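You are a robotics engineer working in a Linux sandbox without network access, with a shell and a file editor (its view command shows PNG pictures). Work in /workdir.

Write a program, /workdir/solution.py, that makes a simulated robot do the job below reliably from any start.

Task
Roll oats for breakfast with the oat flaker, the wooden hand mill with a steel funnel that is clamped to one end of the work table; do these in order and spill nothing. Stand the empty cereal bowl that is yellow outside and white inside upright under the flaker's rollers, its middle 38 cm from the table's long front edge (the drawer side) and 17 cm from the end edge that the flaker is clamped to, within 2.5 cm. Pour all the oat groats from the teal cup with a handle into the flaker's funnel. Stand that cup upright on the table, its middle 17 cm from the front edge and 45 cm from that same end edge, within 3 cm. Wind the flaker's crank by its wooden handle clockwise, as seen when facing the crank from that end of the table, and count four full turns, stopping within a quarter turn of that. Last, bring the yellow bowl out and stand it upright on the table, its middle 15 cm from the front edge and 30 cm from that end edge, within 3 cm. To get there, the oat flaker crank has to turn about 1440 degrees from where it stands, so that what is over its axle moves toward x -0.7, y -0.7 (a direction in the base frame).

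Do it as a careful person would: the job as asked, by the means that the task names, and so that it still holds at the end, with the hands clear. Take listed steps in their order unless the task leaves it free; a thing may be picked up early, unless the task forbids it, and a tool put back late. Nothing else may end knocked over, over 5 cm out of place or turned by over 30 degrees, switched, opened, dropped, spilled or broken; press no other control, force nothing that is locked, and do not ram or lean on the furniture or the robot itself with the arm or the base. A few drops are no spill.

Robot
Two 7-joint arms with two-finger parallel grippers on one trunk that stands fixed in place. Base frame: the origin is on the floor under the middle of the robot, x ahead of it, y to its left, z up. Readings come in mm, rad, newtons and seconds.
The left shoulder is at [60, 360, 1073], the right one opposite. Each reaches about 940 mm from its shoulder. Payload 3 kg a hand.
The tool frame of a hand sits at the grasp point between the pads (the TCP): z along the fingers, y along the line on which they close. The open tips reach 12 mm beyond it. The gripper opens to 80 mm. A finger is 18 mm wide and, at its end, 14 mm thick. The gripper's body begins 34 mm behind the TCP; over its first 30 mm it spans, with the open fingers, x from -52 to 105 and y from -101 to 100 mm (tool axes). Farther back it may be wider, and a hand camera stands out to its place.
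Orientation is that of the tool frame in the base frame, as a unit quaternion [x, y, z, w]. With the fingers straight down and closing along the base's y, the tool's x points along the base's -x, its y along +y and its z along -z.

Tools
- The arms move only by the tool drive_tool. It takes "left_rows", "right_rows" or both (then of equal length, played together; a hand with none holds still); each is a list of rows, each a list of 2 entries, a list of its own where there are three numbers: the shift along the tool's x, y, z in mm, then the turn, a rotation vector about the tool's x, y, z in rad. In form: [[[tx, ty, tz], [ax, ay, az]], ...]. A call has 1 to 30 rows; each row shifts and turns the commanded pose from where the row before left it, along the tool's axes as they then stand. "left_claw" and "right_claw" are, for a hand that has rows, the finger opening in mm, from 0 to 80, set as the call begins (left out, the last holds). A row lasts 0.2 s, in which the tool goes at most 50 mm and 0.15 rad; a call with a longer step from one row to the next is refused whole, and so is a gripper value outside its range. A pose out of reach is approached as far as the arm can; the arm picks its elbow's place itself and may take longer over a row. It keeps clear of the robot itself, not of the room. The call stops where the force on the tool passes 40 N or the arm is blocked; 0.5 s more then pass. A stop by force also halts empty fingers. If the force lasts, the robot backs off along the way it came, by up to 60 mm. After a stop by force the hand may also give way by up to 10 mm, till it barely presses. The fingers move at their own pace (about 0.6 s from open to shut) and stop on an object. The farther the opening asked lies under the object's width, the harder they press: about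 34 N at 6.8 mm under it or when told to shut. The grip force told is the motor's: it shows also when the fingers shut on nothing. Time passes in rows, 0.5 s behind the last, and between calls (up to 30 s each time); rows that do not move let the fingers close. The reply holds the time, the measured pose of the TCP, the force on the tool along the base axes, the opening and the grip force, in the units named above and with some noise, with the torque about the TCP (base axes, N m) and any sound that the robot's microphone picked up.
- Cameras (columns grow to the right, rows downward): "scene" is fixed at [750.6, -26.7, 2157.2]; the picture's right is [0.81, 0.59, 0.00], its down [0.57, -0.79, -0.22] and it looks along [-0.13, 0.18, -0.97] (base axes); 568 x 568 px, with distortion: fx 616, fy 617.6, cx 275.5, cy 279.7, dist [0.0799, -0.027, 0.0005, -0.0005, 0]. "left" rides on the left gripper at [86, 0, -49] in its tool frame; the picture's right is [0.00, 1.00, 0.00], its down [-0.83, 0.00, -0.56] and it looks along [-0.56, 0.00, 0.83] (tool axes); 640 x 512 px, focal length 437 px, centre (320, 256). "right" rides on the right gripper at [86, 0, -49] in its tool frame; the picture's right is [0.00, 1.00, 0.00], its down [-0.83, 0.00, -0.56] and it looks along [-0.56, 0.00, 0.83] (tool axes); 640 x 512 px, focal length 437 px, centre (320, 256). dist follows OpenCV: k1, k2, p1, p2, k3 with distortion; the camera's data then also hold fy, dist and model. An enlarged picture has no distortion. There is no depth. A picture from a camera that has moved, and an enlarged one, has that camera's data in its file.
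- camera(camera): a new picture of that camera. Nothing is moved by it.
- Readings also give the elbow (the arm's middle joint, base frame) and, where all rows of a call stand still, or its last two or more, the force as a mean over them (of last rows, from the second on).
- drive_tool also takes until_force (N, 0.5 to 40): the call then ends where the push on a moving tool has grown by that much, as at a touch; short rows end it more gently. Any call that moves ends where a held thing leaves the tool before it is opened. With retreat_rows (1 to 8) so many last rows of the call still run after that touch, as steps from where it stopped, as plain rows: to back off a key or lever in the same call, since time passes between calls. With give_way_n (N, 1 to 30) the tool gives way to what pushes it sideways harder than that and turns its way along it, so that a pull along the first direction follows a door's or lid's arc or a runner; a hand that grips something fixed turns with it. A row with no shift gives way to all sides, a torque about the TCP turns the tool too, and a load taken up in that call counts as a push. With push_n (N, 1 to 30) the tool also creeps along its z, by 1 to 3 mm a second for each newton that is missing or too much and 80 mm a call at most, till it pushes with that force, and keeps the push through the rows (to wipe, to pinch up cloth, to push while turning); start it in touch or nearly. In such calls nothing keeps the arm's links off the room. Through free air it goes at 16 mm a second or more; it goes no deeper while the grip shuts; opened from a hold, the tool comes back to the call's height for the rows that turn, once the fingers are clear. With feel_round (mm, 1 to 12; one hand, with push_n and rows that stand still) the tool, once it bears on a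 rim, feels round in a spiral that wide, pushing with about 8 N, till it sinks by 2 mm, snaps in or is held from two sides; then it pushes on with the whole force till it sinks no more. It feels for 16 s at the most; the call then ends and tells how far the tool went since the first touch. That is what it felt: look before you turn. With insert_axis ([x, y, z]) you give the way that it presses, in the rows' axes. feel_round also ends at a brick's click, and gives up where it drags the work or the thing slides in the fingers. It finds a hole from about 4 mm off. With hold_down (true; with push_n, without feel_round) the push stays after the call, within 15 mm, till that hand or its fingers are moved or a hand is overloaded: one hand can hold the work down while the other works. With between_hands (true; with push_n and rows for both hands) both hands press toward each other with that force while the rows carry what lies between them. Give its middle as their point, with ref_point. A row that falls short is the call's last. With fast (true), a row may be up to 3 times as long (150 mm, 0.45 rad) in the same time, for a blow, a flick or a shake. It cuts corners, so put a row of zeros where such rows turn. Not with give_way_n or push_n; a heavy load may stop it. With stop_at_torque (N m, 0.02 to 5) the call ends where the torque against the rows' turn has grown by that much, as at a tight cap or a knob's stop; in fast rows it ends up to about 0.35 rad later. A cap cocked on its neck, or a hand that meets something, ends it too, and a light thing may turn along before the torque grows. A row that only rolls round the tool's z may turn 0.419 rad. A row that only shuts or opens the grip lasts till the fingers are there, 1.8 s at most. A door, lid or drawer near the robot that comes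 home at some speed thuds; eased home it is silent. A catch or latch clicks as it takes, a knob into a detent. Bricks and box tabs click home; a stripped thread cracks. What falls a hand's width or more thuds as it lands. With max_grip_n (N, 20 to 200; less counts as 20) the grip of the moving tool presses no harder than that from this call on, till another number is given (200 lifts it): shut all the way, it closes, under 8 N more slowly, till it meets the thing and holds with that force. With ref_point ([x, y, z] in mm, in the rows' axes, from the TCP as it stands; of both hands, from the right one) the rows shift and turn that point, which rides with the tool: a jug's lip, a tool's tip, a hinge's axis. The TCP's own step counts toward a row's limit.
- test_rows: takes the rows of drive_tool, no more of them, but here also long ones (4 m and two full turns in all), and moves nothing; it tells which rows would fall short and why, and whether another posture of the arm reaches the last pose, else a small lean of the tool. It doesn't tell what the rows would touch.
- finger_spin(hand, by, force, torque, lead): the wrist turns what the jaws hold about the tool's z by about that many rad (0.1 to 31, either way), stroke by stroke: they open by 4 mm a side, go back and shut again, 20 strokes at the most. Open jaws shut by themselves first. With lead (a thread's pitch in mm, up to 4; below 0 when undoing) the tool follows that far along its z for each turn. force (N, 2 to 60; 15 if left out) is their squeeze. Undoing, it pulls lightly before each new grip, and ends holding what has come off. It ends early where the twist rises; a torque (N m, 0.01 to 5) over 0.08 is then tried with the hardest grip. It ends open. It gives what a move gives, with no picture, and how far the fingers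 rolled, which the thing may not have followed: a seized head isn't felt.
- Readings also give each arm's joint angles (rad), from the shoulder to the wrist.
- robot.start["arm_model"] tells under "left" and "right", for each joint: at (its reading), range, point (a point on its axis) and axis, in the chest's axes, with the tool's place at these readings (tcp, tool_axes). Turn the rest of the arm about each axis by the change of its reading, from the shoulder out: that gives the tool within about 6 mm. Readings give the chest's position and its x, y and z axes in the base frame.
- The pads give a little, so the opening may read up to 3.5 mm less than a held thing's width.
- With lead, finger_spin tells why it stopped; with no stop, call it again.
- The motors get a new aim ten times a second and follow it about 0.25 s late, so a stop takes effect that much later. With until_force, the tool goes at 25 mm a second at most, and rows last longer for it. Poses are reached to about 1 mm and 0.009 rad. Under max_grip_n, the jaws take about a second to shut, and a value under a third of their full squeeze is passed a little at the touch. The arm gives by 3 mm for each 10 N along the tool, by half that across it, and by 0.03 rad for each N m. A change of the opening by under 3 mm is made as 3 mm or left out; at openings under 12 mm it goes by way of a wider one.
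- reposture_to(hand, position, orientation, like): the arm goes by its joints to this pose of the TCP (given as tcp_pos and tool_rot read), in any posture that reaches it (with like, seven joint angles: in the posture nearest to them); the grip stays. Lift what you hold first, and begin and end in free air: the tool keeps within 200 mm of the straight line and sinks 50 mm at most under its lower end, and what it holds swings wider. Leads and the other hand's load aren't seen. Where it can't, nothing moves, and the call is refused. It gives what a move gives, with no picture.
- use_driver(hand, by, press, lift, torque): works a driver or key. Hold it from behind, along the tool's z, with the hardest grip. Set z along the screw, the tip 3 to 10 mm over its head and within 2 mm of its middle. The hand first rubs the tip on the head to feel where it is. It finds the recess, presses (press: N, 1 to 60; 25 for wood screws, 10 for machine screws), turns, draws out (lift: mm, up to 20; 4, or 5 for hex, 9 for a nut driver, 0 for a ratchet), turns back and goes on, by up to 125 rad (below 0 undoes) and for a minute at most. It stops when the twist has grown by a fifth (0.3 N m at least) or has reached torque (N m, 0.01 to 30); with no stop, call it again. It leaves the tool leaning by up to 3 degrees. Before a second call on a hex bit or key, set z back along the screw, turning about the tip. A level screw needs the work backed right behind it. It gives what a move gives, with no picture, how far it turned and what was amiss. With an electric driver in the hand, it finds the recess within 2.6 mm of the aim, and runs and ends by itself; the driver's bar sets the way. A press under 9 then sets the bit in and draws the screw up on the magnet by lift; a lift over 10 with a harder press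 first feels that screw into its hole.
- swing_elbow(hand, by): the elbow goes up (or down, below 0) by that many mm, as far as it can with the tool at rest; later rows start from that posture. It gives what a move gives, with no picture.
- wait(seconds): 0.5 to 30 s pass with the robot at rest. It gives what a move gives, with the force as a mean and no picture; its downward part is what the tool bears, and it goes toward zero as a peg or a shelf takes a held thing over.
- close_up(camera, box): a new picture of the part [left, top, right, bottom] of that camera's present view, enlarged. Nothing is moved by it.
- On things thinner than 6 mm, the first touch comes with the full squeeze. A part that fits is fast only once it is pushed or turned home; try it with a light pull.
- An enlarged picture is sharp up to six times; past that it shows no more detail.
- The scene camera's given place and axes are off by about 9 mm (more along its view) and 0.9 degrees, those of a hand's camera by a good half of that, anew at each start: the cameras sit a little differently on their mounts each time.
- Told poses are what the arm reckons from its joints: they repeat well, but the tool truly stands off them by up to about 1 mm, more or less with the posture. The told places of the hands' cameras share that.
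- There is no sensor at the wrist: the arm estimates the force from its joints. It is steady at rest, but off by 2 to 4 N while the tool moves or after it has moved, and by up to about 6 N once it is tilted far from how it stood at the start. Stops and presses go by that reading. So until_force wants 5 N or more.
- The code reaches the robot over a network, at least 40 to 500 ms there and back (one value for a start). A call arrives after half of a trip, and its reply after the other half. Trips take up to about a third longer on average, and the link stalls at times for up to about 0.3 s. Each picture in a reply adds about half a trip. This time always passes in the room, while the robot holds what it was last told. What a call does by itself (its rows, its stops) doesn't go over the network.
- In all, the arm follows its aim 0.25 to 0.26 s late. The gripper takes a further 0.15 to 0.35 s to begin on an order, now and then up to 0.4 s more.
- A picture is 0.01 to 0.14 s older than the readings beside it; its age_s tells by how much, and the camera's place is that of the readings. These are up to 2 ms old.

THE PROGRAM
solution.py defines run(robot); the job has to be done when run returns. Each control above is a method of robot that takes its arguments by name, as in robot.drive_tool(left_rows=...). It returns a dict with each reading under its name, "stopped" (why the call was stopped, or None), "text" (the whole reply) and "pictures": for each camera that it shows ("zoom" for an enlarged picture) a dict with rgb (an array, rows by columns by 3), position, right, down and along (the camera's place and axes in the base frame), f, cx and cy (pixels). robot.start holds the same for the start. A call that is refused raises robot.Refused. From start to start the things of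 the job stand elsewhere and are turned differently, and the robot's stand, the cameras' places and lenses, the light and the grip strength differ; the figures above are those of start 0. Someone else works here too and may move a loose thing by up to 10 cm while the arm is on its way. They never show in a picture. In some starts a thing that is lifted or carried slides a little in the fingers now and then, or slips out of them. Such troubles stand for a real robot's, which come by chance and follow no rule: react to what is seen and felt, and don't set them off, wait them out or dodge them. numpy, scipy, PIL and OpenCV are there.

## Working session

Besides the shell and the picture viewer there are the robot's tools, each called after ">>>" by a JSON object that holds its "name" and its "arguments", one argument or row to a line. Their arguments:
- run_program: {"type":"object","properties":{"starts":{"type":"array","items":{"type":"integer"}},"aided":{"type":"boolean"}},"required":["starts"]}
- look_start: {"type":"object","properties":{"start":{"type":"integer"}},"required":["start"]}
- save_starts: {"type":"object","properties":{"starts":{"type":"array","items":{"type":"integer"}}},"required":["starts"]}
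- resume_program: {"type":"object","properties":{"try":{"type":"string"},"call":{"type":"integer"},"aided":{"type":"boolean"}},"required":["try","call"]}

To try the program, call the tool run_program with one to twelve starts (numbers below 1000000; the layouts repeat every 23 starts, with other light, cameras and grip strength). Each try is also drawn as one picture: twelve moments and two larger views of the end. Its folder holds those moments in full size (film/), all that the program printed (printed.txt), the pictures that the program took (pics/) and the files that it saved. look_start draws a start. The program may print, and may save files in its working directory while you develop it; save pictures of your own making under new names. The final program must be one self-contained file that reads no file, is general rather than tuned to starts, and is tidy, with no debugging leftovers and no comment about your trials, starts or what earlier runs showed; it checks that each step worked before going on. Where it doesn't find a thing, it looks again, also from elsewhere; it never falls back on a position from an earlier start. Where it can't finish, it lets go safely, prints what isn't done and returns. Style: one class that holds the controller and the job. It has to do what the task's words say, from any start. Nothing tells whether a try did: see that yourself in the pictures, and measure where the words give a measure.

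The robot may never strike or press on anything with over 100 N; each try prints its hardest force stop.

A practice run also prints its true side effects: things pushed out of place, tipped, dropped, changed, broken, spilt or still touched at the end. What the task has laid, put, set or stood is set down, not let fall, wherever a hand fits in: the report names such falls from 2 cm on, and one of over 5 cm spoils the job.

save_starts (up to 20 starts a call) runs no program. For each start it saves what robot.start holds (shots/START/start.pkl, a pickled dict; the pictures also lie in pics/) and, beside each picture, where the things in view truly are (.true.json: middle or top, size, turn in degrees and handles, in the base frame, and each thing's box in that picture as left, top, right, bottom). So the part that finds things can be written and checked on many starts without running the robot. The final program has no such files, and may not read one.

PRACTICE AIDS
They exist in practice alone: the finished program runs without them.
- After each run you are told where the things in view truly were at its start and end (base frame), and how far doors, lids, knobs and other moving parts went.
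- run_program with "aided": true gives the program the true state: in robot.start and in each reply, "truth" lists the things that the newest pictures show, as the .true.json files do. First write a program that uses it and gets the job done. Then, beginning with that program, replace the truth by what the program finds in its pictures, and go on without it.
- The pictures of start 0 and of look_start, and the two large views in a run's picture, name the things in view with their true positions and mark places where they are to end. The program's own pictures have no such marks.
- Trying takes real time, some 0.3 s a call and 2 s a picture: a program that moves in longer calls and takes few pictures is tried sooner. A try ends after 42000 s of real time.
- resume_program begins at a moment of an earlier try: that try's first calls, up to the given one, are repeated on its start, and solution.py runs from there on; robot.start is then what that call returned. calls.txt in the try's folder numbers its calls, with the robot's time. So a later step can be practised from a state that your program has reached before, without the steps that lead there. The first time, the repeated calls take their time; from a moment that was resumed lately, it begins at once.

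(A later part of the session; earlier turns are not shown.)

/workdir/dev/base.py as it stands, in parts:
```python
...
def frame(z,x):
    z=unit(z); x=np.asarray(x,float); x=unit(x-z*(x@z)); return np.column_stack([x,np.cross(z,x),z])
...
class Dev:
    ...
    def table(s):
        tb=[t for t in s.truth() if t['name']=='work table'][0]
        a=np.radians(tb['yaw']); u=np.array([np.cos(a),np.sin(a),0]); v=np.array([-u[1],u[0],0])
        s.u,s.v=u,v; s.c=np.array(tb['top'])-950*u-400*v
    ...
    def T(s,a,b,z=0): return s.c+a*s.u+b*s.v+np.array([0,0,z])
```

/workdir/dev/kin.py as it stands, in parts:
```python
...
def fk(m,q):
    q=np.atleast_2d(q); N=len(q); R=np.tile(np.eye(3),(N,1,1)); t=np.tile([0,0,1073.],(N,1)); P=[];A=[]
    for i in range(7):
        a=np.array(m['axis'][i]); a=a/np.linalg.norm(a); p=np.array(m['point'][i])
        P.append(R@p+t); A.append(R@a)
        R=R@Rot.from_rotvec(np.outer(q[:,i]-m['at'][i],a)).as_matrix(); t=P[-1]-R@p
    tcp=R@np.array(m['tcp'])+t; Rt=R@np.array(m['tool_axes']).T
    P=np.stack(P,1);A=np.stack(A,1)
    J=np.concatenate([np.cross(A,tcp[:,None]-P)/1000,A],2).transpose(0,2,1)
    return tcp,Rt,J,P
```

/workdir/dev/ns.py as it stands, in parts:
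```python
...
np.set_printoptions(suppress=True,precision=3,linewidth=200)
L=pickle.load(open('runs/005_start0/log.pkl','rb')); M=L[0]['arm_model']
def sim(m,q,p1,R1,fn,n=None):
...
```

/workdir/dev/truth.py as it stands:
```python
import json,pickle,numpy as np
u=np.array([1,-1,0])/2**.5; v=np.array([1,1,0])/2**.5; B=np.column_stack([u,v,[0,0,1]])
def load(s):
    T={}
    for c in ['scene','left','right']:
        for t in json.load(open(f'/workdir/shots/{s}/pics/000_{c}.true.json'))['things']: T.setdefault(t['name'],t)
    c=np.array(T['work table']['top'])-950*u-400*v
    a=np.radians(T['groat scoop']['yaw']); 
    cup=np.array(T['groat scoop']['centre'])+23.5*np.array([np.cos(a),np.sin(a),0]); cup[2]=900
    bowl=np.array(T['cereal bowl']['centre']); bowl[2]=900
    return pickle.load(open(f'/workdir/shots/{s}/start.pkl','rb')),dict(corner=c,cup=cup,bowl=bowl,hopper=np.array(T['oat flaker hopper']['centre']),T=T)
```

```bash
cd /workdir
cat > dev/p0_head.py <<'E'
"""Roll oats with the oat flaker: bowl under it, pour, set the cup down, crank, bowl out.

Lengths are in mm. Unless said otherwise, places are in the table's frame: its origin is the
corner of the top where the front edge meets the flaker's end, u runs along the front edge,
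v towards the back and z up. A pose is a 4 x 4 matrix.
"""
from itertools import product

import cv2
import numpy as np
from numpy.linalg import inv, norm
from scipy.optimize import least_squares
from scipy.spatial.transform import Rotation

U, V, UP = np.eye(3)
DEG = np.pi / 180
HANDS = ("right", "left")

# The job.
BOWL_UNDER_ROLLERS = np.array([170.0, 380.0, 0.0])
CUP_PLACE = np.array([450.0, 170.0, 0.0])
BOWL_PLACE = np.array([300.0, 150.0, 0.0])
CRANK_TURNS = 4
TABLE_HEADING = -45 * DEG           # of u, about: over the axle the crank is to move along -v

# Sizes of the things. The flaker's are taken from the point of the table under its funnel.
TABLE_HEIGHT, TABLE_THICKNESS = 900.0, 40.0
FLAKER_SEAT = np.array([80.0, 400.0, 0.0])
FUNNEL_RADIUS, FUNNEL_TOP = 59.0, 302.0
CRANK_CENTRE = np.array([-158.0, 0.0, 175.0])       # of the circle that the handle's middle runs on
CRANK_RADIUS, CRANK_HANDLE_WIDTH = 100.0, 27.0
RADIUS = {"bowl": 70.7, "cup": 34.3}
HEIGHT = {"bowl": 59.5, "cup": 70.0}
BOWL_WALL_SLANT = 26 * DEG
CUP_HANDLE = np.array([[42, 0, 60], [56, 0, 60], [68, 0, 56], [74, 0, 44], [71, 0, 30],
                       [58, 0, 20], [42, 0, 15]], float)

# Obstacles, as low corner and high corner.
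FLAKER_BOXES = [([-90, -46, 0], [-57, 46, 250]), ([-90, -53, 133], [72, 53, 245]),
                ([-100, -38, -120], [0, 38, 12]), ([-60, -60, 245], [60, 60, 262])]
ROOM_BOXES = [([0, 0, -250], [1900, 800, -10]),          # the table
              ([395, 270, 0], [1900, 500, 55]),          # its middle and its back, with other things
              ([0, 490, 0], [1900, 800, 130]), ([0, 640, 0], [400, 800, 220]),
              ([400, 560, 0], [1900, 800, 500]),
              ([-2000, 800, -900], [2000, 900, 1500])]   # the wall

# The hand, in its tool frame.
CAMERA_PLACE = np.array([86.0, 0.0, -49.0])
CAMERA_AXES = np.array([[0, -0.8268, -0.5625], [1, 0, 0], [0, -0.5625, 0.8268]])
PAD_SIDE, PAD_THICKNESS, PAD_HEEL, PAD_TIP = 8.75, 9.8, -4.0, 12.4
HAND_BALLS = np.array(
    [[0, y, -55, 22] for y in range(-80, 81, 20)] + [[0, y, -72, 31] for y in (-60, -30, 0, 30, 60)]
    + [[x, y, z, 9] for x in (-11, 11) for y in (-93, 93) for z in (-42, -64, -86)]
    + [[-35, 0, -52, 20], [-35, 0, -72, 20], [93, 0, -57, 24], [55, 0, -75, 12]]
    + [[0, 0, z, 52] for z in (-135, -175, -220)], float)

# Planning.
CARRY_HEIGHT = 35.0
STANDOFF = 85.0
MIN_CLEARANCE, GOOD_CLEARANCE = 6.0, 35.0
STROKES_PER_TURN = 4
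STILL = [[0, 0, 0], [0, 0, 0]]


def shift(offset):
    """The pose that only shifts."""
    result = np.eye(4)
    result[:3, 3] = offset
    return result


def turn(axis, angle=1.0):
    """The pose that only turns, by the rotation vector axis * angle."""
    result = np.eye(4)
    result[:3, :3] = Rotation.from_rotvec(np.multiply(axis, angle)).as_matrix()
    return result


def aim(place, z, x):
    """The pose at a place whose z axis is given and whose x axis is as near to x as can be."""
    z = z / norm(z)
    x = x - z * (x @ z)
    x = x / norm(x)
    result = shift(place)
    result[:3, :3] = np.column_stack([x, np.cross(z, x), z])
    return result


def apply(pose, points):
    """Points moved by a pose; with several poses, one set of points for each."""
    if pose.ndim == 2:
        return points @ pose[:3, :3].T + pose[:3, 3]
    return points @ pose[:, :3, :3].transpose(0, 2, 1) + pose[:, None, :3, 3]


def level(angle):
    """Level unit vectors with these headings."""
    return np.stack([np.cos(angle), np.sin(angle), np.zeros_like(angle, float)], -1)


def heading(vector):
    return np.arctan2(vector[1], vector[0])


def wrap(angle):
    return (angle + np.pi) % (2 * np.pi) - np.pi


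def upright(pose):
    """The pose stood upright on the table, with its place and heading kept."""
    return shift(pose[:3, 3] * [1, 1, 0]) @ turn(UP, heading(pose[:, 0]))


def steps_between(starts, ends, step, swing):
    """Poses along the straight ways from starts to ends, in equally many steps for all."""
    spin = Rotation.from_matrix(starts[:, :3, :3].transpose(0, 2, 1) @ ends[:, :3, :3]).as_rotvec()
    travel = ends[:, :3, 3] - starts[:, :3, 3]
    count = int(np.ceil(max(norm(travel, axis=1).max() / step, norm(spin, axis=1).max() / swing, 1)))
    each = Rotation.from_rotvec(spin / count).as_matrix()
    poses = starts
    for _ in range(count):
        poses = poses.copy()
        poses[:, :3, :3] = poses[:, :3, :3] @ each
        poses[:, :3, 3] += travel / count
        yield poses


def thing_balls(kind):
    """Balls (middle, radius) that cover the bowl's or the cup's outline, in its own frame."""
    ring = level(np.arange(12) * 30 * DEG)
    rim = np.c_[ring * (RADIUS[kind] - 3) + UP * (HEIGHT[kind] - 3), np.full(12, 5)]
    foot = np.c_[ring[::2] * 26 + UP * 5, np.full(6, 6)]
    if kind == "bowl":
        return np.vstack([rim, foot, np.c_[ring * 50 + UP * 28, np.full(12, 6)]])
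    return np.vstack([rim, foot, np.c_[CUP_HANDLE, np.full(len(CUP_HANDLE), 7)]])

E
cat > dev/p2_class.py <<'E'

class OatRoller:
    """The controller of both arms, and the job."""

    def __init__(self, robot):
        self.robot = robot
        self.state = dict(robot.start)
        self.chest = shift(robot.start["chest position"])
        self.chest[:3, :3] = np.transpose(robot.start["chest axes"])
        self.arms = {hand: self.arm_model(robot.start["arm_model"][hand]) for hand in HANDS}
        self.command = {hand: self.read_pose(hand) for hand in HANDS}      # in the base frame
        self.table = np.eye(4)                                             # in the base frame
        self.flaker = FLAKER_SEAT.copy()
        self.mounts = {name: np.eye(4) for name in ("scene",) + HANDS}     # the cameras' errors
        self.things = {}                # poses of the bowl and the cup where they stand
        self.held = None                # hand, kind and the thing's pose in the tool frame
        self.crank_angle = 0.0          # from hanging down, in the way that it is to be wound

    # ---- The arms' geometry ----

    @staticmethod
    def arm_model(told):
        """Each joint as a twist matrix, with the arm's other data as arrays."""
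        arm = {key: np.array(told[key], float) for key in ("at", "range", "point", "axis")}
        arm["axis"] /= norm(arm["axis"], axis=1, keepdims=True)
        arm["twist"] = np.zeros((7, 4, 4))
        for twist, axis, point in zip(arm["twist"], arm["axis"], arm["point"]):
            twist[:3, :3] = np.cross(np.eye(3), axis)
            twist[:3, 3] = np.cross(point, axis)
        x, _, z = np.array(told["tool_axes"])
        arm["tool"] = aim(told["tcp"], z, x)
        return arm

    def forward(self, hand, joints):
        """For each posture: the tool's pose, and the joints' points and axes."""
        arm = self.arms[hand]
        link = inv(self.table) @ self.chest
        angles = (joints - arm["at"]).T[:, :, None, None]
        points, axes = [], []
        for angle, twist, axis, point in zip(angles, arm["twist"], arm["axis"], arm["point"]):
            link = link @ (np.eye(4) + np.sin(angle) * twist + (1 - np.cos(angle)) * (twist @ twist))
            points.append(link[:, :3, :3] @ point + link[:, :3, 3])
            axes.append(link[:, :3, :3] @ axis)
        return link @ arm["tool"], np.stack(points, 1), np.stack(axes, 1)

    def track(self, hand, joints, targets, rounds, damping=1e-5):
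        """Postures that reach the targets by the least joint motion, as the arm itself moves,
        and by how much they miss."""
        low, high = self.arms[hand]["range"].T
        for done in range(rounds + 1):
            tool, points, axes = self.forward(hand, joints)
            twist = np.cross(tool[:, :3, :3], targets[:, :3, :3], axis=1).sum(2) / 2
            error = np.c_[(targets - tool)[:, :3, 3] / 1000, twist]
            if done == rounds:
                return joints, norm((targets - tool)[:, :3] * [100, 100, 100, 1], axis=(1, 2))
            jacobian = np.concatenate([np.cross(axes, tool[:, None, :3, 3] - points) / 1000, axes], 2)
            square = jacobian.transpose(0, 2, 1) @ jacobian + damping * np.eye(6)
            step = (jacobian @ np.linalg.solve(square, error[..., None]))[..., 0]
            step /= np.maximum(1, np.abs(step).max(1, keepdims=True) / 0.4)
            joints = np.clip(joints + step, low, high)

    def body(self, hand, joints, opening=80.0, load=None):
        """Balls that cover the arm, the hand and its load: middles for each posture, and radii."""
        tool, points, axes = self.forward(hand, joints)
        shoulder, upper, elbow, wrist = (points[:, index] for index in (0, 2, 3, 4))
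        forearm = axes[:, 4] * np.sign(((wrist - elbow) * axes[:, 4]).sum(1, keepdims=True))
        links = [(shoulder + upper) / 2, upper, elbow]
        links += [wrist - forearm * back for back in (380, 290, 200, 110)]
        links += [wrist + axes[:, 5] * side for side in (-60, 0, 60)]
        fingers = [[0, side * (opening / 2 + out), z, size]
                   for side in (-1, 1) for out, z, size in ((7, 3, 11), (13, -20, 13))]
        balls = np.vstack([HAND_BALLS, fingers] + ([] if load is None else [load]))
        middles = np.concatenate([np.stack(links, 1), apply(tool, balls[:, :3])], 1)
        return middles, np.r_[[85] * 3, [75] * 4, [62] * 3, balls[:, 3]]

    def obstacles(self, hand, ignore=()):
        """What the hand must keep off: boxes, upright cylinders, and balls on the other arm."""
        boxes = ROOM_BOXES + [self.flaker + np.array(box) for box in FLAKER_BOXES]
        axle = self.flaker + CRANK_CENTRE
        if "crank" in ignore:
            boxes.append((axle + [42, -110, -110], axle + [70, 110, 110]))
        else:
            grip = self.crank_point(self.crank_angle)
            boxes.append((np.minimum(axle, grip) - [38, 16, 16], np.maximum(axle, grip) + [70, 16, 16]))
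        cylinders = [(*self.flaker[:2], FUNNEL_RADIUS + 1, 260, FUNNEL_TOP)]
        for kind, pose in self.things.items():
            if kind not in ignore:
                cylinders.append((*pose[:2, 3], RADIUS[kind] + 1, 0, HEIGHT[kind]))
                if kind == "cup":
                    cylinders += [(*apply(pose, U * out)[:2], 12, 0, 66) for out in (48, 70)]
        other = HANDS[1 - HANDS.index(hand)]
        middles, radii = self.body(other, self.joints(other)[None])
        balls = np.c_[middles[0], radii + 15][radii > 50]
        return np.array(boxes, float), np.array(cylinders), np.vstack([balls, [*self.pose(other)[:3, 3], 130]])

    def clearance(self, hand, joints, obstacles, opening=80.0, load=None):
        """For each posture, the least gap to the obstacles and to the arm's own foot."""
        middles, radii = self.body(hand, joints, opening, load)
        boxes, cylinders, balls = obstacles
        x, y, z = np.moveaxis(middles.astype(np.float32), 2, 0)
        gap = np.full(x.shape, np.inf)
        for low, high in boxes:
            outside = [np.maximum(np.maximum(a - c, c - b), 0) for a, b, c in zip(low, high, (x, y, z))]
            gap = np.minimum(gap, sum(part ** 2 for part in outside))
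        for cx, cy, radius, bottom, top in cylinders:
            gap = np.minimum(gap, np.maximum(np.hypot(x - cx, y - cy) - radius, 0) ** 2
                             + np.maximum(np.maximum(bottom - z, z - top), 0) ** 2)
        gap = np.sqrt(gap)
        large = radii > 20
        apart = norm(middles[:, large, None] - balls[:, :3], axis=3) - balls[:, 3]
        gap[:, large] = np.minimum(gap[:, large], apart.min(2))
        sx, sy, sz = self.shoulder(hand)
        foot = np.hypot(np.hypot(x - sx, y - sy), np.maximum(z - sz, 0)) - 110
        gap[:, 6:] = np.minimum(gap[:, 6:], foot[:, 6:])
        return (gap - radii).min(1)

    def strain(self, hand, joints, gap):
        """How poor postures are: near a joint's end, stretched, folded or near an obstacle."""
        low, high = self.arms[hand]["range"].T
        room = np.minimum(joints - low, high - joints)
        cost = (np.maximum(0.5 - room, 0) ** 2).sum(1) * 10
        cost += np.maximum(1.05 - joints[:, 3], 0) ** 2 * 12 + np.maximum(joints[:, 5] - 2.2, 0) ** 2 * 5
        cost += np.maximum(np.abs(joints[:, [0, 2, 4]]) - 1.3, 0).sum(1) * 0.3
        cost += np.maximum(1 - gap / GOOD_CLEARANCE, 0) ** 2 * 3
        possible = (room.min(1) > 0.12) & (joints[:, 3] > 0.68) & (gap > MIN_CLEARANCE)
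        return np.where(possible, cost, np.inf)

    def shoulder(self, hand):
        return apply(inv(self.table) @ self.chest, self.arms[hand]["point"][0])

    def crank_point(self, angle):
        return self.flaker + CRANK_CENTRE + CRANK_RADIUS * (np.sin(angle) * V - np.cos(angle) * UP)

    # ---- Planning ----
    # A plan is a dict: its cost, the arm's first posture, the posture and the pose at which it
    # ends so far, and whatever its stages have noted in it.

    def plans_here(self, hand, **notes):
        """The one plan that begins where the arm is."""
        joints = self.joints(hand)
        return [dict(notes, hand=hand, cost=0.0, first=joints, joints=joints, pose=self.commanded(hand))]

    def plans_from(self, hand, options, opening=80.0, ignore=()):
        """Plans that begin at the options' poses, in the postures that reach them."""
        arm = self.arms[hand]
        shoulder = self.shoulder(hand)
        options = [option for option in options if norm(option["pose"][:3, 3] - shoulder) < 950]
        seeds, targets = [], []
        for option in options:
            ahead = heading(self.table[:3, :3] @ (apply(option["pose"], -200 * UP) - shoulder))
            for swivel, roll in product((-0.9, 0.0, 0.9), (-2.7, -0.8, 1.1)):
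                seeds.append([ahead * arm["axis"][0, 2] + swivel, -0.1, -swivel, 1.9, 0, 1.2, roll])
                targets.append(option["pose"])
        if not seeds:
            return []
        joints, miss = self.track(hand, np.array(seeds), np.array(targets), 22, damping=1e-3)
        gap = self.clearance(hand, joints, self.obstacles(hand, ignore), opening)
        cost = np.where(miss < 2, self.strain(hand, joints, gap), np.inf)
        cost += np.abs(joints - self.joints(hand)).sum(1) * 0.03
        plans = []
        for index, option in enumerate(options):
            kept = []
            for seed in 9 * index + np.argsort(cost[9 * index:9 * index + 9]):
                if np.isfinite(cost[seed]) and all(norm(joints[seed] - other) > 0.5 for other in kept):
                    kept.append(joints[seed])
                    plans.append(dict(option, hand=hand, cost=option.get("cost", 0) + cost[seed],
                                      first=joints[seed], joints=joints[seed]))
        return sorted(plans, key=lambda plan: plan["cost"])

    def extend(self, plans, name, options, opening=80.0, carried=None, ignore=(), keep=60):
        """The best plans that go on by one stage. options(plan) yields the stage's ways, each
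        as a cost, a list of tool poses (noted under the stage's name) and further notes."""
        grown = [dict(plan, **notes, **{name: way}, cost=plan["cost"] + cost, pose=way[-1], parent=index)
                 for index, plan in enumerate(plans) for cost, way, notes in options(plan)]
        if not grown:
            return []
        hand = plans[0]["hand"]
        obstacles = self.obstacles(hand, ignore + (carried,))
        joints = np.array([plan["joints"] for plan in grown])
        ways = np.array([[plans[plan["parent"]]["pose"]] + plan[name] for plan in grown])
        worst, effort = np.zeros((2, len(grown)))
        if carried:
            balls = thing_balls(carried)
            grips = np.array([plan["grip"] for plan in grown])
        for leg in range(ways.shape[1] - 1):
            for targets in steps_between(ways[:, leg], ways[:, leg + 1], 35, 0.2):
                alive = np.flatnonzero(np.isfinite(worst))
                if not len(alive):
                    return []
                reached, miss = self.track(hand, joints[alive], targets[alive], 3)
                load = (apply(grips[alive], balls[:, :3]), balls[:, 3]) if carried else None
                gap = self.clearance(hand, reached, obstacles, opening, load)
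                jump = np.abs(reached - joints[alive]).max(1)
                strain = self.strain(hand, reached, gap) + np.maximum(jump - 0.3, 0) * 5
                worst[alive] = np.maximum(worst[alive], np.where(miss < 2, strain, np.inf))
                effort[alive] += jump * 0.08
                joints[alive] = reached
        for plan, cost, end in zip(grown, worst + effort, joints):
            plan.update(cost=plan["cost"] + cost, joints=end)
        grown = sorted((plan for plan in grown if np.isfinite(plan["cost"])), key=lambda plan: plan["cost"])
        children, best = {}, []
        for plan in grown:
            children[plan["parent"]] = children.get(plan["parent"], 0) + 1
            if children[plan["parent"]] <= max(3, keep // len(plans)):
                best.append(plan)
        return best[:keep]

    @staticmethod
    def bowl_grasps(bowl):
        """Pinches of the bowl's wall: all round it, the hand leaning along the rim or not."""
        for around, lean, side in product(np.arange(0, 360, 24) * DEG, (0, 25, -25, 45, -45), (1, -1)):
            out = level(around)
            down = -np.sin(BOWL_WALL_SLANT) * out - np.cos(BOWL_WALL_SLANT) * UP
            wall = bowl[:3, 3] + out * (RADIUS["bowl"] - 2) + UP * HEIGHT["bowl"] + down * 15
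            yield abs(lean) / 150, aim(wall, down, side * np.cross(UP, out)) @ turn(V, lean * DEG)

    @staticmethod
    def cup_grasps(cup, to_pour):
        """Grips across the cup that keep the fingers and the palm off its handle."""
        slopes = (25, 35, 45) if to_pour else (45, 60, 75)
        for off, slope, side in product((0, 18, -18, 36, -36), slopes, (1,) if to_pour else (1, -1)):
            for behind in (0, 180) if slope > 70 else (0,):
                ahead = level(heading(cup[:, 0]) + (off + behind) * DEG)
                along = np.cos(slope * DEG) * ahead - np.sin(slope * DEG) * UP
                depth, short = np.interp(slope, (45, 60, 75), (15, 19, 23)), np.interp(slope, (35, 75), (7, 4))
                middle = cup[:3, 3] + UP * (HEIGHT["cup"] - depth)
                yield abs(off) / 100, aim(middle - along * short, along, side * UP)

    def plan_pick(self, hand, kind, to_pour=False):
        """Plans that come up to a thing and grasp it."""
        thing = self.things[kind]
        grasps = self.bowl_grasps(thing) if kind == "bowl" else self.cup_grasps(thing, to_pour)
        options = [dict(cost=cost, pose=grasp @ shift(-STANDOFF * UP), grip=inv(grasp) @ thing)
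                   for cost, grasp in grasps]
        plans = self.plans_from(hand, options, OPENING[kind])
        return self.extend(plans, "approach", lambda plan: [(0, [plan["pose"] @ shift(STANDOFF * UP)], {})],
                           OPENING[kind], ignore=(kind,), keep=160)

    def plan_carry(self, plans, kind, spots):
        """Plans that go on to stand the held thing at one of the spots, and to draw the hand back."""
        def ways(plan):
            start = plan["pose"] @ plan["grip"]
            here, facing, tool = start[:3, 3], heading(start[:, 0]), inv(plan["grip"])
            from_above = here[2] > 150
            for (extra, spot), spin in product(spots, np.arange(-150, 151, 30) * DEG):
                aside = np.cross(UP, spot - here) / max(norm(spot - here), 1.0)
                if from_above:
                    routes = [(0, CARRY_HEIGHT, (here + spot) / 2 * [1, 1, 0] + UP * here[2])]
                else:
                    routes = [(cost, height, (here + spot) / 2 * [1, 1, 0] + aside * bend + UP * height)
                              for cost, height, bend in ROUTES]
                for cost, height, via in routes:
                    places = [here * [1, 1, 0] + UP * max(here[2], CARRY_HEIGHT), via, spot + UP * CARRY_HEIGHT, spot]
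                    way = [shift(place) @ turn(UP, facing + spin * share) @ tool
                           for place, share in zip(places, (0, 0.5, 1, 1))]
                    yield extra + cost, way, {}

        plans = self.extend(plans, "carry", ways, CLOSED[kind], kind)
        return self.extend(plans, "retreat", lambda plan: [(0, [plan["pose"] @ shift(-STANDOFF * UP)], {})],
                           OPENING[kind], ignore=(kind,))

    def pouring_way(self, facing, lip, tilts):
        """Poses of the cup, tilted to pour over its rim at the angle lip from its handle."""
        ahead = level(facing + lip)
        poses = []
        for tilt in tilts:
            height = FUNNEL_TOP + LIP_GAP + HEIGHT["cup"] * max(np.cos(tilt), 0)
            poses.append(shift(self.flaker - ahead * LIP_SHORT + UP * height) @ turn(np.cross(UP, ahead), tilt)
                         @ shift(-ahead * RADIUS["cup"] - UP * HEIGHT["cup"]) @ turn(UP, facing))
        return poses

    def plan_pour(self, plans):
        """Plans that go on to bring the held cup over the funnel, to tip it and to right it."""
        def raises(plan):
            start = plan["pose"] @ plan["grip"]
            here, facing, tool = start[:3, 3], heading(start[:, 0]), inv(plan["grip"])
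            fingers = heading(tool[:, 2])
            for spin, off in product(np.arange(-120, 121, 20) * DEG, (25, -25, 45, -45, 65, -65, 85, -85)):
                lip = fingers + off * DEG
                if abs(wrap(lip)) > 44 * DEG:
                    over = self.pouring_way(facing + spin, lip, [0])[0]
                    away = (here - over[:3, 3]) * [1, 1, 0]
                    beside = over[:3, 3] + away / norm(away) * min(norm(away), 190) + UP * 10
                    way = [shift(here * [1, 1, 0] + UP * max(here[2], 90)) @ turn(UP, facing),
                           shift(beside) @ turn(UP, facing + spin * 0.8), over]
                    yield 0, [pose @ tool for pose in way], dict(facing=facing + spin, lip=lip)

        def tips(plan):
            way = self.pouring_way(plan["facing"], plan["lip"], np.linspace(0, POUR_TILT, 9)[1:])
            return [(0, [pose @ inv(plan["grip"]) for pose in way], {})]

        plans = self.extend(plans, "raise", raises, CLOSED["cup"], "cup", keep=900)
        plans = self.extend(plans, "tip", tips, CLOSED["cup"], "cup")
        return self.extend(plans, "right", lambda plan: [(0, plan["tip"][-2::-1] + plan["raise"][-1:], {})],
                           CLOSED["cup"], "cup", keep=30)

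    def crank_pose(self, angle, roll, slant):
        """The tool on the crank's handle: slanted to the axle, and rolled about it."""
        along = np.cos(slant) * U - np.sin(slant) * UP
        return shift(self.crank_point(angle)) @ turn(U, roll) @ aim(-4 * along, along, -U)

    def crank_stroke(self, start, end, roll, slant):
        """The poses of one stroke, in which the hand turns with the handle."""
        return [self.crank_pose(angle, roll + angle - start, slant) for angle in np.linspace(start, end, 10)]

    def plan_crank(self, hand, angles):
        """Plans that take the crank's handle and wind it from each of these angles to the next."""
        options = [dict(pose=self.crank_pose(angles[0], roll * DEG, slant * DEG) @ shift(-STANDOFF * UP),
                        roll=roll * DEG, slant=slant * DEG)
                   for roll, slant in product((-135, -45, 45), (15, 25, 35, 45, 55, 65))]
        plans = self.plans_from(hand, options, OPENING["crank"])
        for start, end in zip(angles, angles[1:]):
            plans = self.extend(
                plans, "stroke",
                lambda plan: [(0, self.crank_stroke(start, end, plan["roll"], plan["slant"])[::3], {})],
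                OPENING["crank"], ignore=("crank",), keep=25)
        return plans

E
python3 - <<'E'
import re
p='/workdir/dev/p2_class.py'; s=open(p).read()
s=s.replace('''        balls = np.vstack([HAND_BALLS, fingers] + ([] if load is None else [load]))
        middles = np.concatenate([np.stack(links, 1), apply(tool, balls[:, :3])], 1)
        return middles, np.r_[[85] * 3, [75] * 4, [62] * 3, balls[:, 3]]
''','''        balls = np.vstack([HAND_BALLS, fingers])
        middles = [np.stack(links, 1), apply(tool, balls[:, :3])]
        radii = [[85] * 3, [75] * 4, [62] * 3, balls[:, 3]]
        if load is not None:
            middles.append(apply(tool, load[0]))
            radii.append(load[1])
        return np.concatenate(middles, 1), np.concatenate(radii)
''')
open(p,'w').write(s)
p='/workdir/dev/p0_head.py'; s=open(p).read()
s=s.replace('''STROKES_PER_TURN = 4
''','''ROUTES = ((0, CARRY_HEIGHT, 0), (0.2, CARRY_HEIGHT, 80), (0.2, CARRY_HEIGHT, -80),
          (1.0, 110, 0))                                 # cost, height and bend of a carry
OPENING = {"bowl": 36.0, "cup": 80.0, "crank": 50.0}
CLOSED = {"bowl": 4.0, "cup": 66.0, "crank": 27.0}
LIP_GAP, LIP_SHORT = 16.0, 15.0                          # over the funnel's rim, short of its middle
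POUR_TILT = 125 * DEG
STROKES_PER_TURN = 4
''')
open(p,'w').write(s)
E
cat > dev/p3_move.py <<'E'
    # ---- Moving ----

    def read_pose(self, hand):
        """The tool's measured pose in the base frame."""
        pose = shift(self.state[hand + "_tcp_pos"])
        pose[:3, :3] = Rotation.from_quat(self.state[hand + "_tool_rot"]).as_matrix()
        return pose

    def pose(self, hand):
        return inv(self.table) @ self.read_pose(hand)

    def commanded(self, hand):
        return inv(self.table) @ self.command[hand]

    def joints(self, hand):
        return np.array(self.state[hand + "_joint angles"], float)

    def width(self, hand):
        return self.state[hand + "_width"]

    def rows(self, hand, way, step, swing):
        """The rows that lead along a way of tool poses, and the pose after each."""
        poses = [self.commanded(hand)]
        for end in way:
            poses += [pose[0] for pose in steps_between(poses[-1][None], end[None], step, swing)]
        moves = [inv(before) @ after for before, after in zip(poses, poses[1:])]
        return [[move[:3, 3].tolist(), Rotation.from_matrix(move[:3, :3]).as_rotvec().tolist()]
                for move in moves], poses[1:]

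    def move(self, hand, way, step=30.0, swing=0.1, give=3.0, **options):
        """Drive the tool along a way. Returns whether it got to within give of the end."""
        rows, poses = self.rows(hand, way, step, swing)
        for first in range(0, len(rows), 30):
            part = rows[first:first + 30]
            self.state.update(self.robot.drive_tool(**{hand + "_rows": part}, **options))
            self.command[hand] = self.table @ poses[first + len(part) - 1]
            off = inv(self.command[hand]) @ self.read_pose(hand)
            if (self.state["stopped"] or norm(off[:3, 3]) > give
                    or Rotation.from_matrix(off[:3, :3]).magnitude() > 0.01 * give):
                self.command[hand] = self.read_pose(hand)
                return False
        return True

    def set_fingers(self, hand, opening):
        self.state.update(self.robot.drive_tool(**{hand + "_rows": [STILL] * 4, hand + "_claw": opening}))
        if self.state["stopped"]:
            self.command[hand] = self.read_pose(hand)

    def follows(self, hand, way):
        """Whether the arm, as it stands, tells that it can follow this way."""
        rows, _ = self.rows(hand, way, 1000, 2)
        return "fall short" not in self.robot.test_rows(**{hand + "_rows": rows})["text"]

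    def travel(self, hand, goal):
        """Bring the empty hand into a posture by its joints, on a way that is clear."""
        start = self.joints(hand)
        ends = np.array([start, goal])
        tools = self.forward(hand, ends)[0]
        routes = [[start, goal]]
        for rise in (100, 200, 320):
            lifted, miss = self.track(hand, ends, shift(UP * rise) @ tools, 12, damping=1e-2)
            routes += [[start, lifted[0], goal], [start, lifted[1], goal], [start, *lifted, goal]]
        rest = self.rest_posture(hand)
        routes += [route[:2] + [rest] + route[2:] for route in routes[3::3]] + [[start, rest, goal]]
        obstacles = self.obstacles(hand)
        wanted = np.minimum(self.clearance(hand, ends, obstacles, self.width(hand)), 60)
        best = None
        for route in routes:
            dense = np.vstack([np.linspace(a, b, 20) for a, b in zip(route, route[1:])])
            gaps = self.clearance(hand, dense, obstacles, self.width(hand))
            along = np.r_[0, np.cumsum(norm(np.diff(self.forward(hand, dense)[0][:, :3, 3], axis=0), axis=1))]
            needed = np.minimum(60, np.minimum(wanted[0] + along / 5, wanted[1] + (along[-1] - along) / 5))
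            cost = np.maximum(needed - gaps, 0).max() / 8 + np.abs(np.diff(route, axis=0)).max(1).sum()
            if gaps.min() > min(wanted.min(), 15) - 3 and (best is None or cost < best[0]):
                best = cost, route
        if best is None:
            return False
        for a, b in zip(best[1], best[1][1:]):
            count = int(np.abs(b - a).max() / 1.0) + 1
            for joints in np.linspace(a, b, count + 1)[1:]:
                if not self.reposture(hand, joints):
                    return False
        return True

    def reposture(self, hand, joints):
        target = self.table @ self.forward(hand, joints[None])[0][0]
        try:
            self.state.update(self.robot.reposture_to(
                hand=hand, position=target[:3, 3].tolist(), like=joints.tolist(),
                orientation=Rotation.from_matrix(target[:3, :3]).as_quat().tolist()))
        except self.robot.Refused:
            return False
        there = not self.state["stopped"] and norm((self.read_pose(hand) - target)[:3, 3]) < 3
        self.command[hand] = target if there else self.read_pose(hand)
        return there

    def rest_posture(self, hand):
        """The arm drawn in and turned outwards, the hand high over the floor."""
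        return np.array([-0.25, -0.6, 0, 1.7, 0, 2.0, -0.6])

    def rest(self, hand):
        goal = self.rest_posture(hand)
        return np.abs(self.joints(hand) - goal).max() < 0.2 or self.travel(hand, goal)

E
cat > dev/off1.py <<'E'
import sys,time; sys.path.insert(0,'/workdir/dev')
import truth as TR, numpy as np
src=''.join(open(f'/workdir/dev/{n}.py').read() for n in('p0_head','p2_class','p3_move'))
exec(src)
np.set_printoptions(suppress=True,precision=2,linewidth=200)
class Rb: pass
def mk(s):
    d,t=TR.load(s); r=Rb(); r.start=d; o=OatRoller(r)
    o.table=shift(t['corner'])@turn(UP,-45*DEG)
    Ti=inv(o.table)
    o.things={'bowl':shift(apply(Ti,t['bowl'])),'cup':shift(apply(Ti,t['cup']))@turn(UP,90*DEG)}
    for h in HANDS:
        q=o.rest_posture(h); o.state[h+'_joint angles']=q; P=o.table@o.forward(h,q[None])[0][0]
        o.state[h+'_tcp_pos']=P[:3,3]; o.state[h+'_tool_rot']=Rotation.from_matrix(P[:3,:3]).as_quat()
    return o
def c(p): return '%5.2f'%p[0]['cost'] if p else '  -  '
if __name__=='__main__':
  for s in map(int,sys.argv[1:]):
    o=mk(s); t0=time.time(); out=f'{s:2d} '
    p=o.plan_carry(o.plan_pick('right','bowl'),'bowl',[(0,BOWL_UNDER_ROLLERS)]); out+='bowl '+c(p)+' %.0fs'%(time.time()-t0)
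    o.things['bowl']=shift(BOWL_UNDER_ROLLERS)
    for h in HANDS:
        p=o.plan_pour(o.plan_pick(h,'cup',True)); out+=f' | pour {h} '+c(p)
        p=o.plan_carry(p,'cup',[(0,CUP_PLACE)]); out+=' '+c(p)+' %.0fs'%(time.time()-t0)
    o.things['cup']=shift(CUP_PLACE)@turn(UP,90*DEG)
    p=o.plan_crank('left',np.arange(17)*90*DEG); out+=' | crank '+c(p)+(' %d %d'%(round(p[0]['roll']/DEG),round(p[0]['slant']/DEG)) if p else '')+' %.0fs'%(time.time()-t0)
    p=o.plan_carry(o.plan_pick('right','bowl'),'bowl',[(0,BOWL_PLACE)]); out+=' | out '+c(p)+' %.0fs'%(time.time()-t0)
    print(out,flush=True)
E
export OMP_NUM_THREADS=1 OPENBLAS_NUM_THREADS=1; (python3 dev/off1.py 0 4 22 & python3 dev/off1.py 1 15 20; wait)
```

```text
 0 bowl  2.26 5s | pour right   -     -   7s | pour left   -     -   8s | crank  3.97 -135 35 8s | out  2.70 9s
 1 bowl  2.42 3s | pour right  5.88  7.94 5s | pour left   -     -   7s | crank  8.81 -135 55 8s | out  2.38 9s
 4 bowl  2.23 3s | pour right   -     -   6s | pour left   -     -   6s | crank  3.61 -135 45 6s | out  2.63 7s
15 bowl  2.53 3s | pour right  6.68  8.44 6s | pour left  6.80  9.59 8s | crank 26.92 -135 65 8s | out  2.39 10s
22 bowl  2.62 3s | pour right   -     -   6s | pour left   -     -   7s | crank  5.41 -135 45 7s | out  2.35 9s
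20 bowl  2.17 4s | pour right   -     -   6s | pour left   -     -   6s | crank  3.49 -135 45 7s | out  2.43 7s
```

```bash
cd /workdir; cat > dev/e4.py <<'E'
import pickle
def tr(rep):
    t=rep['truth']; return {x['name']:x for x in t}
def run(robot):
    np.set_printoptions(suppress=True,precision=2,linewidth=200)
    o=OatRoller(robot); T=tr(robot.start)
    o.table=shift(T['work table']['top'])@turn(UP,-45*DEG)@shift([-950,-400,0]); Ti=inv(o.table)
    o.things={'bowl':shift(apply(Ti,np.array(T['cereal bowl']['centre']))*[1,1,0]),'cup':shift(apply(Ti,np.array(T['groat scoop']['centre']))*[1,1,0]-23.5*V)@turn(UP,90*DEG)}
    def st(n,h='right'):
        print(n,'t',o.state['time_s'],o.pose(h)[:3,3],o.joints(h),'F',o.state[h+'_wrist_force'],'w',o.width(h),o.state[h+'_grasp_force'],o.state['stopped'],[l for l in o.state['text'].split('\n') if not l.startswith(('left','right','chest','time'))])
    def pic(h='right',n=None):
        r=robot.camera(camera=h)
        for k,x in tr(r).items():
            if k in('cereal bowl','groat scoop'): print('    ',k,apply(Ti,np.array(x['centre'])),x['yaw'],x['tilt'],x['foot_top_z'],{a:b for a,b in x.items() if a not in('name','centre','size','yaw','tilt','foot_top_z','box')})
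    print(o.rest('left')); st('rest','left')
    h='right'
    p=o.plan_carry(o.plan_pick(h,'bowl'),'bowl',[(0,BOWL_UNDER_ROLLERS)])[0]
    print(p['first'],p['grip']); print(o.travel(h,p['first'])); st('pre'); pic()
    print(o.follows(h,p['approach']+p['carry']))
    o.move(h,p['approach'],step=15,right_claw=36); st('at'); pic()
    o.set_fingers(h,0); st('closed'); pic()
    o.move(h,p['carry'][:1],step=12); st('lifted'); pic()
    o.move(h,p['carry'][1:3]); st('over'); pic(); pic('scene')
    o.move(h,[shift(8*UP)@p['carry'][3]],step=12); st('low')
    o.move(h,[shift(-6*UP)@p['carry'][3]],step=2,until_force=7); st('down'); print(p['carry'][3][:3,3])
    o.set_fingers(h,36); st('open')
    o.move(h,p['retreat'],step=20); st('back'); pic(); print(p['joints'])
    o.things['bowl']=shift(BOWL_UNDER_ROLLERS)
    p=o.plan_carry(o.plan_pour(o.plan_pick(h,'cup',True)),'cup',[(0,CUP_PLACE)])[0]
    print(p['first'],p['grip'],p['lip']/DEG,p['facing']/DEG); o.set_fingers(h,80); print(o.travel(h,p['first'])); st('pre'); pic()
    print(o.follows(h,p['approach']+p['raise']+p['tip']))
    o.move(h,p['approach'],step=15); st('at'); pic()
    o.set_fingers(h,0); st('closed'); pic()
    o.move(h,p['raise']); st('raised'); pic()
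    for t in(30,50,60,70,80,88,96,104,112,120,125):
        o.move(h,[o.pouring_way(p['facing'],p['lip'],[t*DEG])[0]@inv(p['grip'])],swing=.05); st(f'tilt {t}')
        if t>=60: pic()
        if t in(88,104,125): pic('scene')
    o.move(h,p['right']); st('righted'); pic()
    o.move(h,p['carry'][:3]); st('over'); 
    o.move(h,[shift(8*UP)@p['carry'][3]],step=12); st('low')
    o.move(h,[shift(-6*UP)@p['carry'][3]],step=2,until_force=7); st('down'); print(p['carry'][3][:3,3])
    o.set_fingers(h,80); st('open')
    o.move(h,p['retreat'],step=20); st('back'); pic(); print(p['joints']); pic('scene')
E
cat dev/p0_head.py dev/p2_class.py dev/p3_move.py dev/e4.py > solution.py
```

```text
(no output)
```

>>> {"name": "run_program", "arguments": {
  "starts": [1],
  "aided": true
}}

```text
start 1: the program ran to its end; ended at 91 s after 68 calls; force stops 0; side effects: none; picture: runs/006_start1/film.png
truly, at the start (base frame, mm): cereal bowl middle [422.0, -84.0, 930.0], turned 42.0 degrees; work table top [1188.0, -438.0, 900.0], turned -45.0 degrees; groat scoop middle [521.0, -164.0, 935.0], turned -135.0 degrees; oat flaker hopper middle [573.0, 177.0, 1171.0], turned -135.0 degrees; oat flaker crank middle [475.0, 273.0, 1014.0], turned to 0.0 degrees (shut 0.0, open 360.0)
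truly, at the end (base frame, mm): cereal bowl middle [618.0, 100.0, 930.0], turned -165.0 degrees; work table top [1188.0, -438.0, 900.0], turned -45.0 degrees; groat scoop middle [681.0, -227.0, 935.0], turned -116.0 degrees; oat flaker hopper middle [573.0, 177.0, 1171.0], turned -135.0 degrees; oat flaker crank middle [475.0, 273.0, 1014.0], turned to 0.0 degrees (shut 0.0, open 360.0); orange half middle [841.0, -177.0, 932.0], turned -135.0 degrees; cutting board middle [841.0, -177.0, 907.0], turned -45.0 degrees; orange half middle [785.0, -120.0, 932.0], turned -135.0 degrees; orange half middle [898.0, -233.0, 932.0], turned -135.0 degrees; walnut middle [1005.0, -359.0, 932.0], turned 75.0 degrees; walnut middle [1022.0, -392.0, 932.0], turned 145.0 degrees; walnut middle [1031.0, -333.0, 932.0], turned 5.0 degrees; nut dish middle [1036.0, -364.0, 921.0], turned -134.0 degrees; walnut middle [1058.0, -386.0, 932.0], turned -135.0 degrees; walnut middle [1064.0, -350.0, 932.0], turned -65.0 degrees; juice glass middle [834.0, 57.0, 945.0], turned -135.0 degrees
truly, parts that move: oat flaker crank turns from 0 (shut) to 360 (open) degrees: 0 at the start, 0 to 0 on the way, 0 at the end; left work table drawer slides from 0 (shut) to 429 (open) mm: 0 at the start, 0 to 0 on the way, 0 at the end
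5.0 0 [900.0, 959.0] {}
     groat scoop [115.61 429.7  355.  ] -126.0 104 [1205.0, 1304.0] {}
tilt 112 t 71.5 [ 92.   398.16 359.  ] [ 2.02  0.97 -1.58  1.72  0.68  0.39  1.13] F [-2.3, 2.3, -0.5] w 67.5 22.9 None []
     cereal bowl [166.53 377.37  30.  ] -165.0 0 [900.0, 959.0] {}
     groat scoop [110.66 428.99 358.  ] -127.0 113 [1206.0, 1311.0] {}
tilt 120 t 72.8 [ 86.83 396.96 357.6 ] [ 2.03  1.05 -1.61  1.75  0.65  0.32  1.13] F [-2.1, 2.0, 0.9] w 67.5 22.9 None []
     cereal bowl [166.53 377.37  30.  ] -165.0 0 [900.0, 959.0] {}
     groat scoop [104.3  428.28 361.  ] -128.0 121 [1206.0, 1315.0] {}
tilt 125 t 73.8 [ 83.3  396.68 357.2 ] [ 2.04  1.1  -1.62  1.76  0.64  0.28  1.13] F [-1.5, 0.9, 1.2] w 67.5 23.3 None []
     cereal bowl [166.53 377.37  30.  ] -165.0 0 [900.0, 959.0] {}
     groat scoop [100.76 427.58 362.  ] -129.0 125 [1207.0, 1317.0] {}
     cereal bowl [166.53 377.37  30.  ] -165.0 0 [900.0, 959.0] {}
     groat scoop [100.76 427.58 362.  ] -129.0 125 [1207.0, 1317.0] {}
righted t 79.4 [133.36 405.16 376.1 ] [ 1.17  0.53 -0.92  1.32  1.55  1.45  1.54] F [1.2, 1.7, -0.7] w 67.5 22.9 None []
     cereal bowl [166.53 377.37  30.  ] -165.0 0 [900.0, 959.0] {}
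     groat scoop [119.15 430.41 353.  ] -116.0 1 [1218.0, 1289.0] {}
over t 84.0 [455.1  165.88  94.5 ] [ 0.6   0.75 -0.94  1.69  1.46  1.9   0.75] F [-1.9, 1.6, 0.0] w 67.5 23.0 None []
low t 85.2 [455.73 165.24  66.7 ] [ 0.58  0.79 -0.91  1.69  1.47  1.89  0.71] F [0.8, 1.7, 0.1] w 67.5 23.2 None []
down t 87.5 [456.3 165.1  57.6] [ 0.57  0.8  -0.89  1.69  1.48  1.89  0.7 ] F [0.8, 2.1, 1.6] w 67.5 22.7 stopped in row 8 (right hand): the force on the tool changed by as much as was asked; the commanded pose now lies on the row's line, as far along as the tool got ["stopped in row 8 (right hand): the force on the tool changed by as much as was asked; the commanded pose now lies on the row's line, as far along as the tool got"]
[455.26 166.45  57.96]
open t 89.0 [456.23 165.03  57.6 ] [ 0.57  0.8  -0.89  1.69  1.48  1.89  0.7 ] F [0.3, 2.3, 2.0] w 79.5 0.0 None []
back t 90.6 [517.96 123.8   94.2 ] [ 0.42  0.83 -0.92  1.54  1.43  2.02  0.72] F [0.7, 2.2, 0.4] w 79.5 0.0 None []
     cereal bowl [166.53 377.37  30.  ] -165.0 0 [900.0, 959.0] {}
     groat scoop [442.3 190.7  35. ] -116.0 0 [900.0, 970.0] {}
[ 0.43  0.85 -0.94  1.54  1.45  2.03  0.73]
     cereal bowl [166.53 377.37  30.  ] -165.0 0 [900.0, 959.0] {}
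     groat scoop [442.3 190.7  35. ] -116.0 0 [900.0, 970.0] {}
```

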